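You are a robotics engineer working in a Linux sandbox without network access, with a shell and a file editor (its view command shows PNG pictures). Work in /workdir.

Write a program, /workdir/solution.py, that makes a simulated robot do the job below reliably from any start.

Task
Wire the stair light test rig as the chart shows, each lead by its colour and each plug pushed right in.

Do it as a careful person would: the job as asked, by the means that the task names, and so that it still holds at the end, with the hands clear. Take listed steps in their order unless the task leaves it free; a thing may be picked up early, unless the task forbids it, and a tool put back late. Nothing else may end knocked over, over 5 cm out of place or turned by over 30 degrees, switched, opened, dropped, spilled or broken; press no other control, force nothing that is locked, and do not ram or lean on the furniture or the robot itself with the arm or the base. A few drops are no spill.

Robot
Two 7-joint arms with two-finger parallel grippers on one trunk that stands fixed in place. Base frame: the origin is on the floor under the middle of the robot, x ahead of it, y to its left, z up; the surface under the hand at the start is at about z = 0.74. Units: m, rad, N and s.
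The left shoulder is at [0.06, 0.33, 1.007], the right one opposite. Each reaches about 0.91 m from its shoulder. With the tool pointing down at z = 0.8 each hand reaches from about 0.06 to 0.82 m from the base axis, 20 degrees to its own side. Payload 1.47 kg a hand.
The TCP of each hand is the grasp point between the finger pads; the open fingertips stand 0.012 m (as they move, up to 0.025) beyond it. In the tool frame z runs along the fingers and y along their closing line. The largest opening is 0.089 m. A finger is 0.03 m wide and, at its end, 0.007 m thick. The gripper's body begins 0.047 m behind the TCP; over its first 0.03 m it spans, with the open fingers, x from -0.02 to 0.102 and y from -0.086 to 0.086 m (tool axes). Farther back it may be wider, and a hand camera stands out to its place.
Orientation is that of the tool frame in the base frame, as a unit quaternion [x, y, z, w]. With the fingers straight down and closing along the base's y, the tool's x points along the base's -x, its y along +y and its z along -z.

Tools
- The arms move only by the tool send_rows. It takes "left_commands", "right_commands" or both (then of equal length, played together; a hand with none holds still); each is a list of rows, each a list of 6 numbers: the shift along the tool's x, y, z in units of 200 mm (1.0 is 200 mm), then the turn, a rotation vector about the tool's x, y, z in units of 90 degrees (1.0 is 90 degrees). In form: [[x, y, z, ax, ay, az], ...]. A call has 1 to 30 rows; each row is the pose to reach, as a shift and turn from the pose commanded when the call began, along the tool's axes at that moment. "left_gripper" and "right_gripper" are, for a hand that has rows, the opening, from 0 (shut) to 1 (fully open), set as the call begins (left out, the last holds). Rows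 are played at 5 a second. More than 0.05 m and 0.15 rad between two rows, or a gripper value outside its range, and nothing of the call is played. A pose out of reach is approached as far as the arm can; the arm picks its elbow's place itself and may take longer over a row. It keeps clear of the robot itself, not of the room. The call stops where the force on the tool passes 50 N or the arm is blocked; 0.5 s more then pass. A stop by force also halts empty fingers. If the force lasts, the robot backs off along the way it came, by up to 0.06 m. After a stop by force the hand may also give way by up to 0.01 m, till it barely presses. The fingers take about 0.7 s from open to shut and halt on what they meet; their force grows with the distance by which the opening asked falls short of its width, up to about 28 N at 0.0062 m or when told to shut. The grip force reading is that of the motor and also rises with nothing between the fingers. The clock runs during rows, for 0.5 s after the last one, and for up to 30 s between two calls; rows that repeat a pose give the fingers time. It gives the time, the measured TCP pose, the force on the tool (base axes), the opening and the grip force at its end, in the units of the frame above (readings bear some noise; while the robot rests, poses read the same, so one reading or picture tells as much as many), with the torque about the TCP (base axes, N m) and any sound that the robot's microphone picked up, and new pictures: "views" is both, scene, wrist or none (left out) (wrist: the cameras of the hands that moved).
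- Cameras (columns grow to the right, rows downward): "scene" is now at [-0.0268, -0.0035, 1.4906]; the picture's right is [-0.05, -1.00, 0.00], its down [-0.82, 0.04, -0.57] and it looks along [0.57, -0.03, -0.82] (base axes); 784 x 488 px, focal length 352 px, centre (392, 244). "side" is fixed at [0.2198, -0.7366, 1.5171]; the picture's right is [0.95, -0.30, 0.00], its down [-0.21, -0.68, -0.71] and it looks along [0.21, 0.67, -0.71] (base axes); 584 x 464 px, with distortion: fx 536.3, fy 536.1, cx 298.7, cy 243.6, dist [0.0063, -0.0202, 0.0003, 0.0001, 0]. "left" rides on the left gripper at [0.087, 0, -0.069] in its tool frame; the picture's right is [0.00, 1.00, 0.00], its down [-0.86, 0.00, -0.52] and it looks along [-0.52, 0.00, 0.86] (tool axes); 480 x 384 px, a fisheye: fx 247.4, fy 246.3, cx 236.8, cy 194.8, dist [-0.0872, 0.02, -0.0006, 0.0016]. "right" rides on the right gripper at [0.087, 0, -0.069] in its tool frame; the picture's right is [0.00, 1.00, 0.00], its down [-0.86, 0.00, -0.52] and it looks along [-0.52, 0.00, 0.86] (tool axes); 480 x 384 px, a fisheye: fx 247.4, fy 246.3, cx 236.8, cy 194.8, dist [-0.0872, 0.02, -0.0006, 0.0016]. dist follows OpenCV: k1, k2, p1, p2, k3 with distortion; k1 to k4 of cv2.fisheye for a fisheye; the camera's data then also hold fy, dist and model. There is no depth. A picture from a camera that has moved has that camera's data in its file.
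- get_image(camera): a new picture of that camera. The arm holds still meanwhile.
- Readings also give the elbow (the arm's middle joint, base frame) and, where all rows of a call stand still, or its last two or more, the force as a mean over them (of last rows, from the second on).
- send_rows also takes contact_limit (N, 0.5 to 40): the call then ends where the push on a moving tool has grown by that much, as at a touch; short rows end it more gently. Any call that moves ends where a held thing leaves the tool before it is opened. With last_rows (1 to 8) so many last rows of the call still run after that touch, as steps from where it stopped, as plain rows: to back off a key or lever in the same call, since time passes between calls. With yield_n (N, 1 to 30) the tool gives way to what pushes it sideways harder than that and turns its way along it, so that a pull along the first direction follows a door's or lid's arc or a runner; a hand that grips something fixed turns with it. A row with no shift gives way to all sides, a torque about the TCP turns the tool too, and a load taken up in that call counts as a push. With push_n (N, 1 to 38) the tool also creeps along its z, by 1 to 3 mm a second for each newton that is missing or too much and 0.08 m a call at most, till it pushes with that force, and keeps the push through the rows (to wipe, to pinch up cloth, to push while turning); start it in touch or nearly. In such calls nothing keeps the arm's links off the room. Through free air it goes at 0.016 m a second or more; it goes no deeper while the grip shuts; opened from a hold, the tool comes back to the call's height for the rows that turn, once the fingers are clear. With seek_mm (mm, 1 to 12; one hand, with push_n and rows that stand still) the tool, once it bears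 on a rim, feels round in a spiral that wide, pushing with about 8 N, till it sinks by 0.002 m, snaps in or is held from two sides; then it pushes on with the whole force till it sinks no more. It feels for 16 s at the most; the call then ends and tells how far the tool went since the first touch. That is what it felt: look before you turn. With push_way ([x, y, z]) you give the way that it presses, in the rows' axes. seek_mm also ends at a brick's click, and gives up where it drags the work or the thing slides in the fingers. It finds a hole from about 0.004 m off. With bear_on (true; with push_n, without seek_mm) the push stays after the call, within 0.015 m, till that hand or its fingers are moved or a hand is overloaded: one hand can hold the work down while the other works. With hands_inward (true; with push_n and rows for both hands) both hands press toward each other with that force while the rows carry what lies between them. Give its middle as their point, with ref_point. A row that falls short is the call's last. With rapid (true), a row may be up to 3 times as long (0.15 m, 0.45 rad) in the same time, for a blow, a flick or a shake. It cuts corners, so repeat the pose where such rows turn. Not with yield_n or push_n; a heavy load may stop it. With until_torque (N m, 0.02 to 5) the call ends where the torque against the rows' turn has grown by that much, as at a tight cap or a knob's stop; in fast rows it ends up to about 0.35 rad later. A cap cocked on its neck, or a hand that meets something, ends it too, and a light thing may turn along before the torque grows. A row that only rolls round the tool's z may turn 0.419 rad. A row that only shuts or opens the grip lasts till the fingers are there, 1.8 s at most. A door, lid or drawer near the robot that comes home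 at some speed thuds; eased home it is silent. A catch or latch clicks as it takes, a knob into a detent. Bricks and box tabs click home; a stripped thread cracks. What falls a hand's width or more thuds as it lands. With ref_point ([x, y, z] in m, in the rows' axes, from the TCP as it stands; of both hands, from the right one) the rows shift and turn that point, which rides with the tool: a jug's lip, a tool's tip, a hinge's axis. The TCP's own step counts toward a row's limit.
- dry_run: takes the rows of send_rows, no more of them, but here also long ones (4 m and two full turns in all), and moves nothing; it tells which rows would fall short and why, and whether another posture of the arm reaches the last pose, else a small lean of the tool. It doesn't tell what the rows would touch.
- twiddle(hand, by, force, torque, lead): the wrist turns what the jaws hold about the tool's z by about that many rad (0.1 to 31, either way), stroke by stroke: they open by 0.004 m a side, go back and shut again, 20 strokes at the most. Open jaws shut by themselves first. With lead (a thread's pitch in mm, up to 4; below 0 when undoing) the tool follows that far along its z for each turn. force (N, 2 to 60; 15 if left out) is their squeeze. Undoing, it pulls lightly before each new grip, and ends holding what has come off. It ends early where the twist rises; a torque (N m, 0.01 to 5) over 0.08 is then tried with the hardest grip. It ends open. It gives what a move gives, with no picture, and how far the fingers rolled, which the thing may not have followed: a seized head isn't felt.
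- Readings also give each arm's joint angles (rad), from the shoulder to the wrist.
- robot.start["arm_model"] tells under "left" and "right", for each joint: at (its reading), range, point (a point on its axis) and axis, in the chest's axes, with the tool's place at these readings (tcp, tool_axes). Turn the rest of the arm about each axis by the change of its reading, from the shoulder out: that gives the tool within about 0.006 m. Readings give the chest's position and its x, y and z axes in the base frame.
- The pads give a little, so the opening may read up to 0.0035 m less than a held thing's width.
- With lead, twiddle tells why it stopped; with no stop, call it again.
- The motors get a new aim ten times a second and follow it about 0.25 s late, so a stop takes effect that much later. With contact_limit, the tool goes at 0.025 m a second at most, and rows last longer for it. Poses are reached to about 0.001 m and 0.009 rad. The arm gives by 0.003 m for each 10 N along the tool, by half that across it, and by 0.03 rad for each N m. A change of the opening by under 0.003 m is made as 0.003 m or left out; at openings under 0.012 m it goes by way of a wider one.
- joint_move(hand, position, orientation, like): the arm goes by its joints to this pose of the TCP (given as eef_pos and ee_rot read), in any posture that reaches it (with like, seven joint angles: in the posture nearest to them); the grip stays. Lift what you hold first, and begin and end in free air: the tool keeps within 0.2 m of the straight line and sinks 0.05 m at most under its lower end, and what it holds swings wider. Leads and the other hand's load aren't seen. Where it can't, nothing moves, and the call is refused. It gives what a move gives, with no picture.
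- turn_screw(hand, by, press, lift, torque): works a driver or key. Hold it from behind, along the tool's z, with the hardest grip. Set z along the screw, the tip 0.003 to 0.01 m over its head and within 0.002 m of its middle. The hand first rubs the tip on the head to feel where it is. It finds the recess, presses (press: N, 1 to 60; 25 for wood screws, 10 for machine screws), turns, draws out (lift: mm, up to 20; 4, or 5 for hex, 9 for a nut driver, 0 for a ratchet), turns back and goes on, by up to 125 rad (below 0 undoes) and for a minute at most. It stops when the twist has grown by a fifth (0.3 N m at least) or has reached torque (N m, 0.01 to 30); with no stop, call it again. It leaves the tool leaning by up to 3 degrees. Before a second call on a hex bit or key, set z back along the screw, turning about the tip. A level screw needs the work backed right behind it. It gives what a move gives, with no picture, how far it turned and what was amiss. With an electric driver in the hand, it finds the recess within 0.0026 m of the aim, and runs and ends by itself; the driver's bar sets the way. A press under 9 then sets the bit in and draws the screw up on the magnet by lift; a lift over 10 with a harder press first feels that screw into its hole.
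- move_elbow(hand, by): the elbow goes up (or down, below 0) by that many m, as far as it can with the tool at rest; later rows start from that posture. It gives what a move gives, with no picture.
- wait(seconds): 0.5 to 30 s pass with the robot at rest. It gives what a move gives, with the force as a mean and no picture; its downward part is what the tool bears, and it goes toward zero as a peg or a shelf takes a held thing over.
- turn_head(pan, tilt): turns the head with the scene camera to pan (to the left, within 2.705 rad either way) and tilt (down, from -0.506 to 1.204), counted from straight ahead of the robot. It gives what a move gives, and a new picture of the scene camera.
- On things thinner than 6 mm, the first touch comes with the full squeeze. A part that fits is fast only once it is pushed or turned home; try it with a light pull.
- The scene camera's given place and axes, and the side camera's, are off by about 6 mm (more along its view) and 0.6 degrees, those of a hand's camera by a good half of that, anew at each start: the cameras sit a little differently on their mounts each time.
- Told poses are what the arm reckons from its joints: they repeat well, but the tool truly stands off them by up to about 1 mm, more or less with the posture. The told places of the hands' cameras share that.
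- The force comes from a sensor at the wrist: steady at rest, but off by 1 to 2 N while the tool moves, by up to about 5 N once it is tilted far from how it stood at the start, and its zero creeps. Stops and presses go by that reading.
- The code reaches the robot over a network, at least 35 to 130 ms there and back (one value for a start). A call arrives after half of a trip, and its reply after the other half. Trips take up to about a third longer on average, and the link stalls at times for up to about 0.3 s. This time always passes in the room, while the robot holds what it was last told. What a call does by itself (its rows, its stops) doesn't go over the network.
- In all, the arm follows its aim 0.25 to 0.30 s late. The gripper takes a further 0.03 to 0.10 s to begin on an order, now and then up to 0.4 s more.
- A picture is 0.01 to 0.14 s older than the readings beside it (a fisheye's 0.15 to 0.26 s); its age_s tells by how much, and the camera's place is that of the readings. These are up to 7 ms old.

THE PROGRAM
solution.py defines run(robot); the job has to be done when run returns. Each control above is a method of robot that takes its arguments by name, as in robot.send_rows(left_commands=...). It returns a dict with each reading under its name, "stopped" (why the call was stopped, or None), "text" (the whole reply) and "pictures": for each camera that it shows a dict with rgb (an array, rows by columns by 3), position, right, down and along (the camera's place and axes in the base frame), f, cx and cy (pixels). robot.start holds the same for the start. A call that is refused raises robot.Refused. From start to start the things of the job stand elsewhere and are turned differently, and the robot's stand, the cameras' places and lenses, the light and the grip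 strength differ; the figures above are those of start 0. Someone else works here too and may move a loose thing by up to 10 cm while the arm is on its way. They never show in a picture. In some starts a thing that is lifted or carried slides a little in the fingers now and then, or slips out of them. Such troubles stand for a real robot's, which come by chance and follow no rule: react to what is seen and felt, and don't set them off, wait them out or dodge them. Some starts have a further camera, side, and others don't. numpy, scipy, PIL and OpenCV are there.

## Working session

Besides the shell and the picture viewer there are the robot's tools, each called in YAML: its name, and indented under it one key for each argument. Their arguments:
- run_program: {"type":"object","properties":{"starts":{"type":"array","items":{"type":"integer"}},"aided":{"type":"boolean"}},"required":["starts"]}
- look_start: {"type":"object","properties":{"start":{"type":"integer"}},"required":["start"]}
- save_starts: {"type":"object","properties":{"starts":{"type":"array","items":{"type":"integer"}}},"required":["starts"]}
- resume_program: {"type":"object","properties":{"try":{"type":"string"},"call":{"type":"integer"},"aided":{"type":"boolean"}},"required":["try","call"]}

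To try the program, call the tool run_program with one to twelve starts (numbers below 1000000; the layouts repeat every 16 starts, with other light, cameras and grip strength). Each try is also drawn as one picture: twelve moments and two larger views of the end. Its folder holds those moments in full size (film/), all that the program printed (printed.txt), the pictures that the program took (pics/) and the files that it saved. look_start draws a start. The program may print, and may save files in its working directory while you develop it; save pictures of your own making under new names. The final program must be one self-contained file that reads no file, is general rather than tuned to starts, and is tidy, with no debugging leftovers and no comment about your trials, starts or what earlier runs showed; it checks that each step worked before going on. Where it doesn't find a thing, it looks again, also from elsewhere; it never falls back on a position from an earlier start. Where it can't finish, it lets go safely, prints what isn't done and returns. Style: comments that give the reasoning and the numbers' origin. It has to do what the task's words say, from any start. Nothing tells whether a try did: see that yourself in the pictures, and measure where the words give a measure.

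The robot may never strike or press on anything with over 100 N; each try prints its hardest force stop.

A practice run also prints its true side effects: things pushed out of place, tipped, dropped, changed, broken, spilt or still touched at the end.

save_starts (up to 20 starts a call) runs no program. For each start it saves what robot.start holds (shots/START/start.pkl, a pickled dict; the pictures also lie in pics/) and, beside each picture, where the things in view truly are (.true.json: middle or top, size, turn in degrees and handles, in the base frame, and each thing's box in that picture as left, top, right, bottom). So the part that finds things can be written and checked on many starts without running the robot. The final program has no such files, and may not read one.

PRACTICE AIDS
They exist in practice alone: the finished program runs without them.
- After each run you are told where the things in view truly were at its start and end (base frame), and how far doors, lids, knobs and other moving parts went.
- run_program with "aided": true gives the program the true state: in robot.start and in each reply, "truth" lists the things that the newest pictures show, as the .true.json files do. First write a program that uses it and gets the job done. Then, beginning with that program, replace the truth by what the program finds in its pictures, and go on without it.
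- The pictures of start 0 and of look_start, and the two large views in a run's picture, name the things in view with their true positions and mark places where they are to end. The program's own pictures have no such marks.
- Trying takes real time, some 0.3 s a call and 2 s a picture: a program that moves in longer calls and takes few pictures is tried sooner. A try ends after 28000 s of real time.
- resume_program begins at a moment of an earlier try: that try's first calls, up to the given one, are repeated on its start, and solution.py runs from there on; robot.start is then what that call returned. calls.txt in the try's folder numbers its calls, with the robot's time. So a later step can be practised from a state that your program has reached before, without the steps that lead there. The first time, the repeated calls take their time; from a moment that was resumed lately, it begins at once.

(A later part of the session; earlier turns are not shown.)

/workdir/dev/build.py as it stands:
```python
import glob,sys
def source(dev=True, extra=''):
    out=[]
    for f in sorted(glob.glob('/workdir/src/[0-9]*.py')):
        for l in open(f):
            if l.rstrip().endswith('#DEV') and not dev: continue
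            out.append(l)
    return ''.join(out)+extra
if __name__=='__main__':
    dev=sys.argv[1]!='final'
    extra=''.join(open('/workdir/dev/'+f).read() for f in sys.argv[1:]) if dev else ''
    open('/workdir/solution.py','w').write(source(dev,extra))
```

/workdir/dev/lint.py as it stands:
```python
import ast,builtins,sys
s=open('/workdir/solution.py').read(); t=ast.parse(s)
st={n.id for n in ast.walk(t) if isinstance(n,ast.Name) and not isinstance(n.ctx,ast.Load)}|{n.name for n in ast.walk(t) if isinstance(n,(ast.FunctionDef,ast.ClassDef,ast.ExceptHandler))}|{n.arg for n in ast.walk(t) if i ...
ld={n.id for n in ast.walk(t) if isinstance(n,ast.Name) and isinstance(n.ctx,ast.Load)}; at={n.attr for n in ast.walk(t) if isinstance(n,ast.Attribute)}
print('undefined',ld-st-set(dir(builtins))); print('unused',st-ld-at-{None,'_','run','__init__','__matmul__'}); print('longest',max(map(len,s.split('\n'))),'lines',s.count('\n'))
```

run_program:
  starts: [173,195,181,177,178,180,174,168,171,175,167,172]

```text
start 173: the program ran to its end; ended at 1177 s after 727 calls; force stops 0; side effects: none; picture: runs/023_start173/film.png
truly, at the start (base frame, m): red lead middle [0.419, 0.187, 0.751]; red plug middle [0.537, 0.21, 0.755], turned 90.0 degrees; red plug middle [0.537, 0.166, 0.755], turned 90.0 degrees; yellow lead middle [0.419, 0.404, 0.751]; yellow plug middle [0.537, 0.426, 0.755], turned 90.0 degrees; yellow plug middle [0.537, 0.382, 0.755], turned 90.0 degrees; white lead middle [0.419, -0.136, 0.751]; white plug middle [0.537, -0.114, 0.755], turned 90.0 degrees; white plug middle [0.537, -0.158, 0.755], turned 90.0 degrees; blue lead middle [0.419, 0.08, 0.751]; blue plug middle [0.537, 0.102, 0.755], turned 90.0 degrees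; blue plug middle [0.537, 0.058, 0.755], turned 90.0 degrees; green lead middle [0.419, -0.244, 0.751]; green plug middle [0.537, -0.222, 0.755], turned 90.0 degrees; green plug middle [0.537, -0.266, 0.755], turned 90.0 degrees; orange lead middle [0.419, 0.296, 0.751]
truly, at the end (base frame, m): red lead middle [0.497, 0.29, 0.767]; red plug middle [0.598, 0.369, 0.79], turned 91.0 degrees; red plug middle [0.599, 0.24, 0.79], turned 90.0 degrees; yellow lead middle [0.51, 0.235, 0.774]; yellow plug middle [0.599, 0.134, 0.79], turned 90.0 degrees; yellow plug middle [0.599, 0.333, 0.79], turned 90.0 degrees; white lead middle [0.53, 0.23, 0.781]; white plug middle [0.598, 0.098, 0.79], turned 89.0 degrees; white plug middle [0.599, 0.298, 0.79], turned 90.0 degrees; blue lead middle [0.502, 0.08, 0.772]; blue plug middle [0.598, 0.203, 0.79], turned 90.0 degrees; blue plug middle [0.6, -0.044, 0.79], turned 90.0 degrees; green lead middle [0.507, -0.039, 0.775]; green plug middle [0.6, -0.138, 0.79], turned 90.0 degrees; green plug middle [0.599, 0.061, 0.79], turned 91.0 degrees; orange lead middle [0.51, -0.073, 0.772]
14 of 14 plugs are right in.

start 195: the program ran to its end; ended at 1157 s after 699 calls; force stops 0; side effects: none; picture: runs/023_start195/film.png
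truly, at the start (base frame, m): red lead middle [0.534, 0.133, 0.751]; red plug middle [0.652, 0.155, 0.755], turned 89.0 degrees; red plug middle [0.652, 0.111, 0.755], turned 89.0 degrees; yellow lead middle [0.536, 0.349, 0.751]; yellow plug middle [0.654, 0.371, 0.755], turned 89.0 degrees; yellow plug middle [0.654, 0.327, 0.755], turned 89.0 degrees; white lead middle [0.53, -0.19, 0.751]; white plug middle [0.649, -0.169, 0.755], turned 89.0 degrees; white plug middle [0.649, -0.213, 0.755], turned 89.0 degrees; blue lead middle [0.532, 0.026, 0.751]; blue plug middle [0.651, 0.047, 0.755], turned 89.0 degrees; blue plug middle [0.651, 0.003, 0.755], turned 89.0 degrees; green lead middle [0.529, -0.298, 0.751]; green plug middle [0.648, -0.277, 0.755], turned 89.0 degrees; green plug middle [0.648, -0.321, 0.755], turned 89.0 degrees; orange lead middle [0.535, 0.241, 0.751]
truly, at the end (base frame, m): red lead middle [0.609, 0.234, 0.763]; red plug middle [0.715, 0.313, 0.79], turned 90.0 degrees; red plug middle [0.712, 0.184, 0.79], turned 89.0 degrees; yellow lead middle [0.623, 0.181, 0.773]; yellow plug middle [0.712, 0.078, 0.79], turned 89.0 degrees; yellow plug middle [0.713, 0.278, 0.79], turned 90.0 degrees; white lead middle [0.637, 0.181, 0.774]; white plug middle [0.712, 0.042, 0.79], turned 89.0 degrees; white plug middle [0.714, 0.242, 0.79], turned 89.0 degrees; blue lead middle [0.615, 0.025, 0.771]; blue plug middle [0.713, 0.148, 0.79], turned 90.0 degrees; blue plug middle [0.71, -0.1, 0.79], turned 89.0 degrees; green lead middle [0.618, -0.094, 0.775]; green plug middle [0.708, -0.194, 0.79], turned 89.0 degrees; green plug middle [0.711, 0.005, 0.79], turned 90.0 degrees; orange lead middle [0.622, -0.128, 0.773]
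14 of 14 plugs are right in.

start 181: the program ran to its end; ended at 1073 s after 683 calls; force stops 0; side effects: none; picture: runs/023_start181/film.png
truly, at the start (base frame, m): red lead middle [0.52, 0.032, 0.751]; red plug middle [0.639, 0.055, 0.755], turned 90.0 degrees; red plug middle [0.639, 0.011, 0.755], turned 90.0 degrees; yellow lead middle [0.52, 0.248, 0.751]; yellow plug middle [0.638, 0.271, 0.755], turned 90.0 degrees; yellow plug middle [0.638, 0.227, 0.755], turned 90.0 degrees; white lead middle [0.521, -0.292, 0.751]; white plug middle [0.64, -0.269, 0.755], turned 90.0 degrees; white plug middle [0.64, -0.313, 0.755], turned 90.0 degrees; blue lead middle [0.52, -0.076, 0.751]; blue plug middle [0.639, -0.053, 0.755], turned 90.0 degrees; blue plug middle [0.639, -0.097, 0.755], turned 90.0 degrees; green lead middle [0.522, -0.4, 0.751]; green plug middle [0.64, -0.377, 0.755], turned 90.0 degrees; green plug middle [0.64, -0.421, 0.755], turned 90.0 degrees; orange lead middle [0.52, 0.14, 0.751]
truly, at the end (base frame, m): red lead middle [0.597, 0.13, 0.763]; red plug middle [0.699, 0.215, 0.79], turned 91.0 degrees; red plug middle [0.699, 0.085, 0.79], turned 90.0 degrees; yellow lead middle [0.61, 0.082, 0.774]; yellow plug middle [0.7, -0.021, 0.79], turned 90.0 degrees; yellow plug middle [0.699, 0.179, 0.79], turned 90.0 degrees; white lead middle [0.628, 0.082, 0.774]; white plug middle [0.7, -0.057, 0.79], turned 89.0 degrees; white plug middle [0.699, 0.143, 0.79], turned 90.0 degrees; blue lead middle [0.603, -0.075, 0.771]; blue plug middle [0.699, 0.049, 0.79], turned 91.0 degrees; blue plug middle [0.7, -0.199, 0.79], turned 90.0 degrees; green lead middle [0.607, -0.194, 0.775]; green plug middle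 [0.7, -0.293, 0.79], turned 90.0 degrees; green plug middle [0.698, -0.093, 0.79], turned 91.0 degrees; orange lead middle [0.611, -0.228, 0.773]
14 of 14 plugs are right in.

start 177: the program ran to its end; ended at 1078 s after 677 calls; force stops 0; side effects: none; picture: runs/023_start177/film.png
truly, at the start (base frame, m): red lead middle [0.525, 0.03, 0.751]; red plug middle [0.643, 0.051, 0.755], turned 89.0 degrees; red plug middle [0.643, 0.007, 0.755], turned 89.0 degrees; yellow lead middle [0.527, 0.246, 0.751]; yellow plug middle [0.646, 0.267, 0.755], turned 89.0 degrees; yellow plug middle [0.645, 0.223, 0.755], turned 89.0 degrees; white lead middle [0.52, -0.294, 0.751]; white plug middle [0.639, -0.273, 0.755], turned 89.0 degrees; white plug middle [0.639, -0.317, 0.755], turned 89.0 degrees; blue lead middle [0.523, -0.078, 0.751]; blue plug middle [0.642, -0.057, 0.755], turned 89.0 degrees; blue plug middle [0.641, -0.101, 0.755], turned 89.0 degrees; green lead middle [0.519, -0.402, 0.751]; green plug middle [0.638, -0.381, 0.755], turned 89.0 degrees; green plug middle [0.637, -0.425, 0.755], turned 89.0 degrees; orange lead middle [0.526, 0.138, 0.751]
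truly, at the end (base frame, m): red lead middle [0.599, 0.135, 0.767]; red plug middle [0.705, 0.21, 0.79], turned 90.0 degrees; red plug middle [0.703, 0.081, 0.79], turned 89.0 degrees; yellow lead middle [0.613, 0.078, 0.775]; yellow plug middle [0.702, -0.025, 0.79], turned 89.0 degrees; yellow plug middle [0.705, 0.174, 0.79], turned 90.0 degrees; white lead middle [0.633, 0.075, 0.781]; white plug middle [0.702, -0.061, 0.79], turned 89.0 degrees; white plug middle [0.705, 0.138, 0.79], turned 89.0 degrees; blue lead middle [0.606, -0.076, 0.772]; blue plug middle [0.704, 0.044, 0.79], turned 90.0 degrees; blue plug middle [0.7, -0.203, 0.79], turned 89.0 degrees; green lead middle [0.609, -0.196, 0.775]; green plug middle [0.699, -0.297, 0.79], turned 89.0 degrees; green plug middle [0.702, -0.097, 0.79], turned 89.0 degrees; orange lead middle [0.611, -0.231, 0.772]
14 of 14 plugs are right in.

start 178: the program ran to its end; ended at 1044 s after 640 calls; force stops 0; side effects: none; picture: runs/023_start178/film.png
truly, at the start (base frame, m): red lead middle [0.521, -0.011, 0.751]; red plug middle [0.639, 0.011, 0.755], turned 90.0 degrees; red plug middle [0.639, -0.033, 0.755], turned 90.0 degrees; yellow lead middle [0.523, 0.206, 0.751]; yellow plug middle [0.641, 0.227, 0.755], turned 90.0 degrees; yellow plug middle [0.641, 0.183, 0.755], turned 90.0 degrees; white lead middle [0.518, -0.334, 0.751]; white plug middle [0.637, -0.313, 0.755], turned 90.0 degrees; white plug middle [0.637, -0.357, 0.755], turned 90.0 degrees; blue lead middle [0.52, -0.118, 0.751]; blue plug middle [0.639, -0.097, 0.755], turned 90.0 degrees; blue plug middle [0.638, -0.141, 0.755], turned 90.0 degrees; green lead middle [0.518, -0.442, 0.751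]; green plug middle [0.636, -0.421, 0.755], turned 90.0 degrees; green plug middle [0.636, -0.465, 0.755], turned 90.0 degrees; orange lead middle [0.522, 0.098, 0.751]
truly, at the end (base frame, m): red lead middle [0.599, 0.087, 0.762]; red plug middle [0.701, 0.171, 0.79], turned 90.0 degrees; red plug middle [0.7, 0.041, 0.79], turned 90.0 degrees; yellow lead middle [0.61, 0.039, 0.774]; yellow plug middle [0.699, -0.065, 0.79], turned 89.0 degrees; yellow plug middle [0.701, 0.135, 0.79], turned 90.0 degrees; white lead middle [0.63, 0.038, 0.774]; white plug middle [0.7, -0.101, 0.79], turned 89.0 degrees; white plug middle [0.7, 0.099, 0.79], turned 90.0 degrees; blue lead middle [0.602, -0.117, 0.771]; blue plug middle [0.7, 0.005, 0.79], turned 90.0 degrees; blue plug middle [0.698, -0.243, 0.79], turned 89.0 degrees; green lead middle [0.607, -0.237, 0.775]; green plug middle [0.698, -0.337, 0.79], turned 89.0 degrees; green plug middle [0.699, -0.137, 0.79], turned 90.0 degrees; orange lead middle [0.609, -0.271, 0.773]
14 of 14 plugs are right in.

start 180: the program ran to its end; ended at 1123 s after 720 calls; force stops 0; side effects: none; picture: runs/023_start180/film.png
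truly, at the start (base frame, m): red lead middle [0.476, 0.028, 0.751]; red plug middle [0.594, 0.05, 0.755], turned 90.0 degrees; red plug middle [0.594, 0.006, 0.755], turned 90.0 degrees; yellow lead middle [0.476, 0.244, 0.751]; yellow plug middle [0.594, 0.266, 0.755], turned 90.0 degrees; yellow plug middle [0.594, 0.222, 0.755], turned 90.0 degrees; white lead middle [0.475, -0.296, 0.751]; white plug middle [0.594, -0.274, 0.755], turned 90.0 degrees; white plug middle [0.594, -0.318, 0.755], turned 90.0 degrees; blue lead middle [0.475, -0.08, 0.751]; blue plug middle [0.594, -0.058, 0.755], turned 90.0 degrees; blue plug middle [0.594, -0.102, 0.755], turned 90.0 degrees; green lead middle [0.475, -0.404, 0.751]; green plug middle [0.594, -0.382, 0.755], turned 90.0 degrees; green plug middle [0.594, -0.426, 0.755], turned 90.0 degrees; orange lead middle [0.476, 0.136, 0.751]
truly, at the end (base frame, m): red lead middle [0.553, 0.13, 0.767]; red plug middle [0.655, 0.21, 0.79], turned 91.0 degrees; red plug middle [0.655, 0.08, 0.79], turned 90.0 degrees; yellow lead middle [0.566, 0.075, 0.774]; yellow plug middle [0.655, -0.026, 0.79], turned 90.0 degrees; yellow plug middle [0.655, 0.174, 0.79], turned 90.0 degrees; white lead middle [0.586, 0.071, 0.781]; white plug middle [0.654, -0.061, 0.79], turned 89.0 degrees; white plug middle [0.654, 0.138, 0.79], turned 90.0 degrees; blue lead middle [0.559, -0.078, 0.772]; blue plug middle [0.655, 0.044, 0.79], turned 90.0 degrees; blue plug middle [0.655, -0.204, 0.79], turned 90.0 degrees; green lead middle [0.563, -0.198, 0.775]; green plug middle [0.654, -0.298, 0.79], turned 90.0 degrees; green plug middle [0.655, -0.098, 0.79], turned 91.0 degrees; orange lead middle [0.566, -0.232, 0.772]
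14 of 14 plugs are right in.

start 174: the program ran to its end; ended at 1072 s after 690 calls; force stops 0; side effects: none; picture: runs/023_start174/film.png
truly, at the start (base frame, m): red lead middle [0.489, 0.042, 0.751]; red plug middle [0.608, 0.06, 0.755], turned 88.0 degrees; red plug middle [0.606, 0.016, 0.755], turned 88.0 degrees; yellow lead middle [0.496, 0.258, 0.751]; yellow plug middle [0.615, 0.276, 0.755], turned 88.0 degrees; yellow plug middle [0.613, 0.232, 0.755], turned 88.0 degrees; white lead middle [0.477, -0.282, 0.751]; white plug middle [0.597, -0.264, 0.755], turned 88.0 degrees; white plug middle [0.595, -0.308, 0.755], turned 88.0 degrees; blue lead middle [0.485, -0.066, 0.751]; blue plug middle [0.604, -0.048, 0.755], turned 88.0 degrees; blue plug middle [0.602, -0.092, 0.755], turned 88.0 degrees; green lead middle [0.474, -0.39, 0.751]; green plug middle [0.593, -0.372, 0.755], turned 88.0 degrees; green plug middle [0.591, -0.416, 0.755], turned 88.0 degrees; orange lead middle [0.492, 0.15, 0.751]
truly, at the end (base frame, m): red lead middle [0.567, 0.139, 0.762]; red plug middle [0.673, 0.218, 0.79], turned 89.0 degrees; red plug middle [0.668, 0.088, 0.79], turned 88.0 degrees; yellow lead middle [0.579, 0.088, 0.773]; yellow plug middle [0.665, -0.018, 0.79], turned 88.0 degrees; yellow plug middle [0.672, 0.182, 0.79], turned 88.0 degrees; white lead middle [0.598, 0.089, 0.774]; white plug middle [0.664, -0.054, 0.79], turned 87.0 degrees; white plug middle [0.671, 0.146, 0.79], turned 88.0 degrees; blue lead middle [0.568, -0.068, 0.771]; blue plug middle [0.668, 0.052, 0.79], turned 88.0 degrees; blue plug middle [0.66, -0.196, 0.79], turned 88.0 degrees; green lead middle [0.568, -0.187, 0.775];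 green plug middle [0.656, -0.289, 0.79], turned 88.0 degrees; green plug middle [0.664, -0.09, 0.79], turned 88.0 degrees; orange lead middle [0.57, -0.221, 0.772]
14 of 14 plugs are right in.

start 168: the program ran to its end; ended at 1068 s after 686 calls; force stops 0; side effects: none; picture: runs/023_start168/film.png
truly, at the start (base frame, m): red lead middle [0.473, 0.09, 0.751]; red plug middle [0.592, 0.11, 0.755], turned 89.0 degrees; red plug middle [0.591, 0.066, 0.755], turned 89.0 degrees; yellow lead middle [0.476, 0.306, 0.751]; yellow plug middle [0.594, 0.326, 0.755], turned 89.0 degrees; yellow plug middle [0.594, 0.282, 0.755], turned 89.0 degrees; white lead middle [0.469, -0.234, 0.751]; white plug middle [0.588, -0.214, 0.755], turned 89.0 degrees; white plug middle [0.587, -0.258, 0.755], turned 89.0 degrees; blue lead middle [0.471, -0.018, 0.751]; blue plug middle [0.59, 0.002, 0.755], turned 89.0 degrees; blue plug middle [0.59, -0.042, 0.755], turned 89.0 degrees; green lead middle [0.467, -0.342, 0.751]; green plug middle [0.586, -0.322, 0.755], turned 89.0 degrees; green plug middle [0.586, -0.366, 0.755], turned 89.0 degrees; orange lead middle [0.474, 0.198, 0.751]
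truly, at the end (base frame, m): red lead middle [0.55, 0.194, 0.768]; red plug middle [0.655, 0.269, 0.79], turned 90.0 degrees; red plug middle [0.653, 0.139, 0.79], turned 89.0 degrees; yellow lead middle [0.563, 0.137, 0.775]; yellow plug middle [0.651, 0.034, 0.79], turned 89.0 degrees; yellow plug middle [0.654, 0.233, 0.79], turned 90.0 degrees; white lead middle [0.583, 0.133, 0.782]; white plug middle [0.651, -0.002, 0.79], turned 89.0 degrees; white plug middle [0.653, 0.197, 0.79], turned 89.0 degrees; blue lead middle [0.555, -0.018, 0.772]; blue plug middle [0.653, 0.103, 0.79], turned 90.0 degrees; blue plug middle [0.65, -0.144, 0.79], turned 89.0 degrees; green lead middle [0.558, -0.138, 0.775]; green plug middle [0.648, -0.238, 0.79], turned 89.0 degrees; green plug middle [0.65, -0.039, 0.79], turned 89.0 degrees; orange lead middle [0.56, -0.172, 0.772]
14 of 14 plugs are right in.

start 171: the program ran to its end; ended at 1156 s after 742 calls; force stops 0; side effects: none; picture: runs/023_start171/film.png
truly, at the start (base frame, m): red lead middle [0.526, 0.178, 0.751]; red plug middle [0.644, 0.2, 0.755], turned 90.0 degrees; red plug middle [0.644, 0.156, 0.755], turned 90.0 degrees; yellow lead middle [0.526, 0.394, 0.751]; yellow plug middle [0.644, 0.416, 0.755], turned 90.0 degrees; yellow plug middle [0.644, 0.372, 0.755], turned 90.0 degrees; white lead middle [0.525, -0.146, 0.751]; white plug middle [0.644, -0.124, 0.755], turned 90.0 degrees; white plug middle [0.644, -0.168, 0.755], turned 90.0 degrees; blue lead middle [0.525, 0.07, 0.751]; blue plug middle [0.644, 0.092, 0.755], turned 90.0 degrees; blue plug middle [0.644, 0.048, 0.755], turned 90.0 degrees; green lead middle [0.525, -0.254, 0.751]; green plug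 middle [0.644, -0.232, 0.755], turned 90.0 degrees; green plug middle [0.644, -0.276, 0.755], turned 90.0 degrees; orange lead middle [0.526, 0.286, 0.751]
truly, at the end (base frame, m): red lead middle [0.601, 0.278, 0.763]; red plug middle [0.704, 0.359, 0.79], turned 91.0 degrees; red plug middle [0.704, 0.23, 0.79], turned 90.0 degrees; yellow lead middle [0.614, 0.227, 0.774]; yellow plug middle [0.703, 0.124, 0.79], turned 90.0 degrees; yellow plug middle [0.704, 0.324, 0.79], turned 90.0 degrees; white lead middle [0.633, 0.227, 0.775]; white plug middle [0.704, 0.088, 0.79], turned 89.0 degrees; white plug middle [0.704, 0.288, 0.79], turned 90.0 degrees; blue lead middle [0.607, 0.07, 0.772]; blue plug middle [0.703, 0.194, 0.79], turned 90.0 degrees; blue plug middle [0.704, -0.054, 0.79], turned 90.0 degrees; green lead middle [0.613, -0.048, 0.774]; green plug middle [0.704, -0.148, 0.79], turned 90.0 degrees; green plug middle [0.705, 0.052, 0.79], turned 90.0 degrees; orange lead middle [0.615, -0.083, 0.773]
14 of 14 plugs are right in.

start 175: the program ran to its end; ended at 1164 s after 728 calls; force stops 0; side effects: none; picture: runs/023_start175/film.png
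truly, at the start (base frame, m): red lead middle [0.393, 0.035, 0.751]; red plug middle [0.512, 0.053, 0.755], turned 88.0 degrees; red plug middle [0.511, 0.009, 0.755], turned 88.0 degrees; yellow lead middle [0.4, 0.251, 0.751]; yellow plug middle [0.519, 0.269, 0.755], turned 88.0 degrees; yellow plug middle [0.517, 0.225, 0.755], turned 88.0 degrees; white lead middle [0.382, -0.289, 0.751]; white plug middle [0.502, -0.271, 0.755], turned 88.0 degrees; white plug middle [0.5, -0.315, 0.755], turned 88.0 degrees; blue lead middle [0.389, -0.073, 0.751]; blue plug middle [0.508, -0.055, 0.755], turned 88.0 degrees; blue plug middle [0.507, -0.099, 0.755], turned 88.0 degrees; green lead middle [0.379, -0.397, 0.751]; green plug middle [0.498, -0.379, 0.755], turned 88.0 degrees; green plug middle [0.497, -0.423, 0.755], turned 88.0 degrees; orange lead middle [0.396, 0.143, 0.751]
truly, at the end (base frame, m): red lead middle [0.473, 0.137, 0.768]; red plug middle [0.578, 0.211, 0.79], turned 89.0 degrees; red plug middle [0.574, 0.081, 0.79], turned 88.0 degrees; yellow lead middle [0.484, 0.079, 0.775]; yellow plug middle [0.572, -0.024, 0.79], turned 88.0 degrees; yellow plug middle [0.577, 0.175, 0.79], turned 89.0 degrees; white lead middle [0.505, 0.075, 0.782]; white plug middle [0.57, -0.06, 0.79], turned 87.0 degrees; white plug middle [0.576, 0.139, 0.79], turned 88.0 degrees; blue lead middle [0.473, -0.075, 0.772]; blue plug middle [0.572, 0.045, 0.79], turned 89.0 degrees; blue plug middle [0.566, -0.202, 0.79], turned 88.0 degrees; green lead middle [0.476, -0.195, 0.776]; green plug middle [0.563, -0.296, 0.79], turned 88.0 degrees; green plug middle [0.569, -0.097, 0.79], turned 89.0 degrees; orange lead middle [0.476, -0.229, 0.772]
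14 of 14 plugs are right in.

start 167: the program ran to its end; ended at 1104 s after 688 calls; force stops 0; side effects: none; picture: runs/023_start167/film.png
truly, at the start (base frame, m): red lead middle [0.381, 0.03, 0.751]; red plug middle [0.5, 0.052, 0.755], turned 90.0 degrees; red plug middle [0.5, 0.008, 0.755], turned 90.0 degrees; yellow lead middle [0.381, 0.246, 0.751]; yellow plug middle [0.499, 0.268, 0.755], turned 90.0 degrees; yellow plug middle [0.499, 0.224, 0.755], turned 90.0 degrees; white lead middle [0.382, -0.294, 0.751]; white plug middle [0.501, -0.272, 0.755], turned 90.0 degrees; white plug middle [0.501, -0.316, 0.755], turned 90.0 degrees; blue lead middle [0.382, -0.078, 0.751]; blue plug middle [0.5, -0.056, 0.755], turned 90.0 degrees; blue plug middle [0.5, -0.1, 0.755], turned 90.0 degrees; green lead middle [0.383, -0.402, 0.751]; green plug middle [0.501, -0.38, 0.755], turned 90.0 degrees; green plug middle [0.502, -0.424, 0.755], turned 90.0 degrees; orange lead middle [0.381, 0.138, 0.751]
truly, at the end (base frame, m): red lead middle [0.457, 0.135, 0.768]; red plug middle [0.561, 0.213, 0.79], turned 91.0 degrees; red plug middle [0.561, 0.083, 0.79], turned 90.0 degrees; yellow lead middle [0.471, 0.078, 0.775]; yellow plug middle [0.562, -0.023, 0.79], turned 90.0 degrees; yellow plug middle [0.561, 0.177, 0.79], turned 91.0 degrees; white lead middle [0.491, 0.074, 0.781]; white plug middle [0.561, -0.059, 0.79], turned 89.0 degrees; white plug middle [0.561, 0.141, 0.79], turned 90.0 degrees; blue lead middle [0.465, -0.077, 0.772]; blue plug middle [0.562, 0.047, 0.79], turned 91.0 degrees; blue plug middle [0.562, -0.201, 0.79], turned 90.0 degrees; green lead middle [0.471, -0.196, 0.776]; green plug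 middle [0.563, -0.295, 0.79], turned 90.0 degrees; green plug middle [0.562, -0.096, 0.79], turned 91.0 degrees; orange lead middle [0.473, -0.23, 0.773]
14 of 14 plugs are right in.

start 172: the program ran to its end; ended at 1163 s after 721 calls; force stops 0; side effects: none; picture: runs/023_start172/film.png
truly, at the start (base frame, m): red lead middle [0.388, 0.033, 0.751]; red plug middle [0.507, 0.053, 0.755], turned 89.0 degrees; red plug middle [0.506, 0.009, 0.755], turned 89.0 degrees; yellow lead middle [0.393, 0.249, 0.751]; yellow plug middle [0.511, 0.269, 0.755], turned 89.0 degrees; yellow plug middle [0.51, 0.225, 0.755], turned 89.0 degrees; white lead middle [0.382, -0.291, 0.751]; white plug middle [0.501, -0.271, 0.755], turned 89.0 degrees; white plug middle [0.5, -0.315, 0.755], turned 89.0 degrees; blue lead middle [0.386, -0.075, 0.751]; blue plug middle [0.505, -0.055, 0.755], turned 89.0 degrees; blue plug middle [0.504, -0.099, 0.755], turned 89.0 degrees; green lead middle [0.38, -0.399, 0.751]; green plug middle [0.499, -0.379, 0.755], turned 89.0 degrees; green plug middle [0.498, -0.423, 0.755], turned 89.0 degrees; orange lead middle [0.391, 0.141, 0.751]
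truly, at the end (base frame, m): red lead middle [0.472, 0.132, 0.768]; red plug middle [0.572, 0.212, 0.79], turned 90.0 degrees; red plug middle [0.57, 0.082, 0.79], turned 89.0 degrees; yellow lead middle [0.479, 0.079, 0.776]; yellow plug middle [0.568, -0.024, 0.79], turned 89.0 degrees; yellow plug middle [0.571, 0.176, 0.79], turned 89.0 degrees; white lead middle [0.5, 0.068, 0.778]; white plug middle [0.566, -0.06, 0.79], turned 88.0 degrees; white plug middle [0.571, 0.14, 0.79], turned 89.0 degrees; blue lead middle [0.47, -0.075, 0.772]; blue plug middle [0.569, 0.046, 0.79], turned 89.0 degrees; blue plug middle [0.564, -0.202, 0.79], turned 89.0 degrees; green lead middle [0.473, -0.195, 0.775]; green plug middle [0.563, -0.296, 0.79], turned 89.0 degrees; green plug middle [0.566, -0.096, 0.79], turned 89.0 degrees; orange lead middle [0.475, -0.229, 0.773]
14 of 14 plugs are right in.
```

```bash
cd /workdir/dev && python3 build.py final && python3 lint.py; grep -n '#DEV\|note(\|keep(' /workdir/solution.py | head; wc /workdir/solution.py; diff -r /workdir/src /workdir/src_v22 && echo same
```

```text
undefined set()
unused set()
longest 120 lines 1545
 1545 10389 80809 /workdir/solution.py
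same
```

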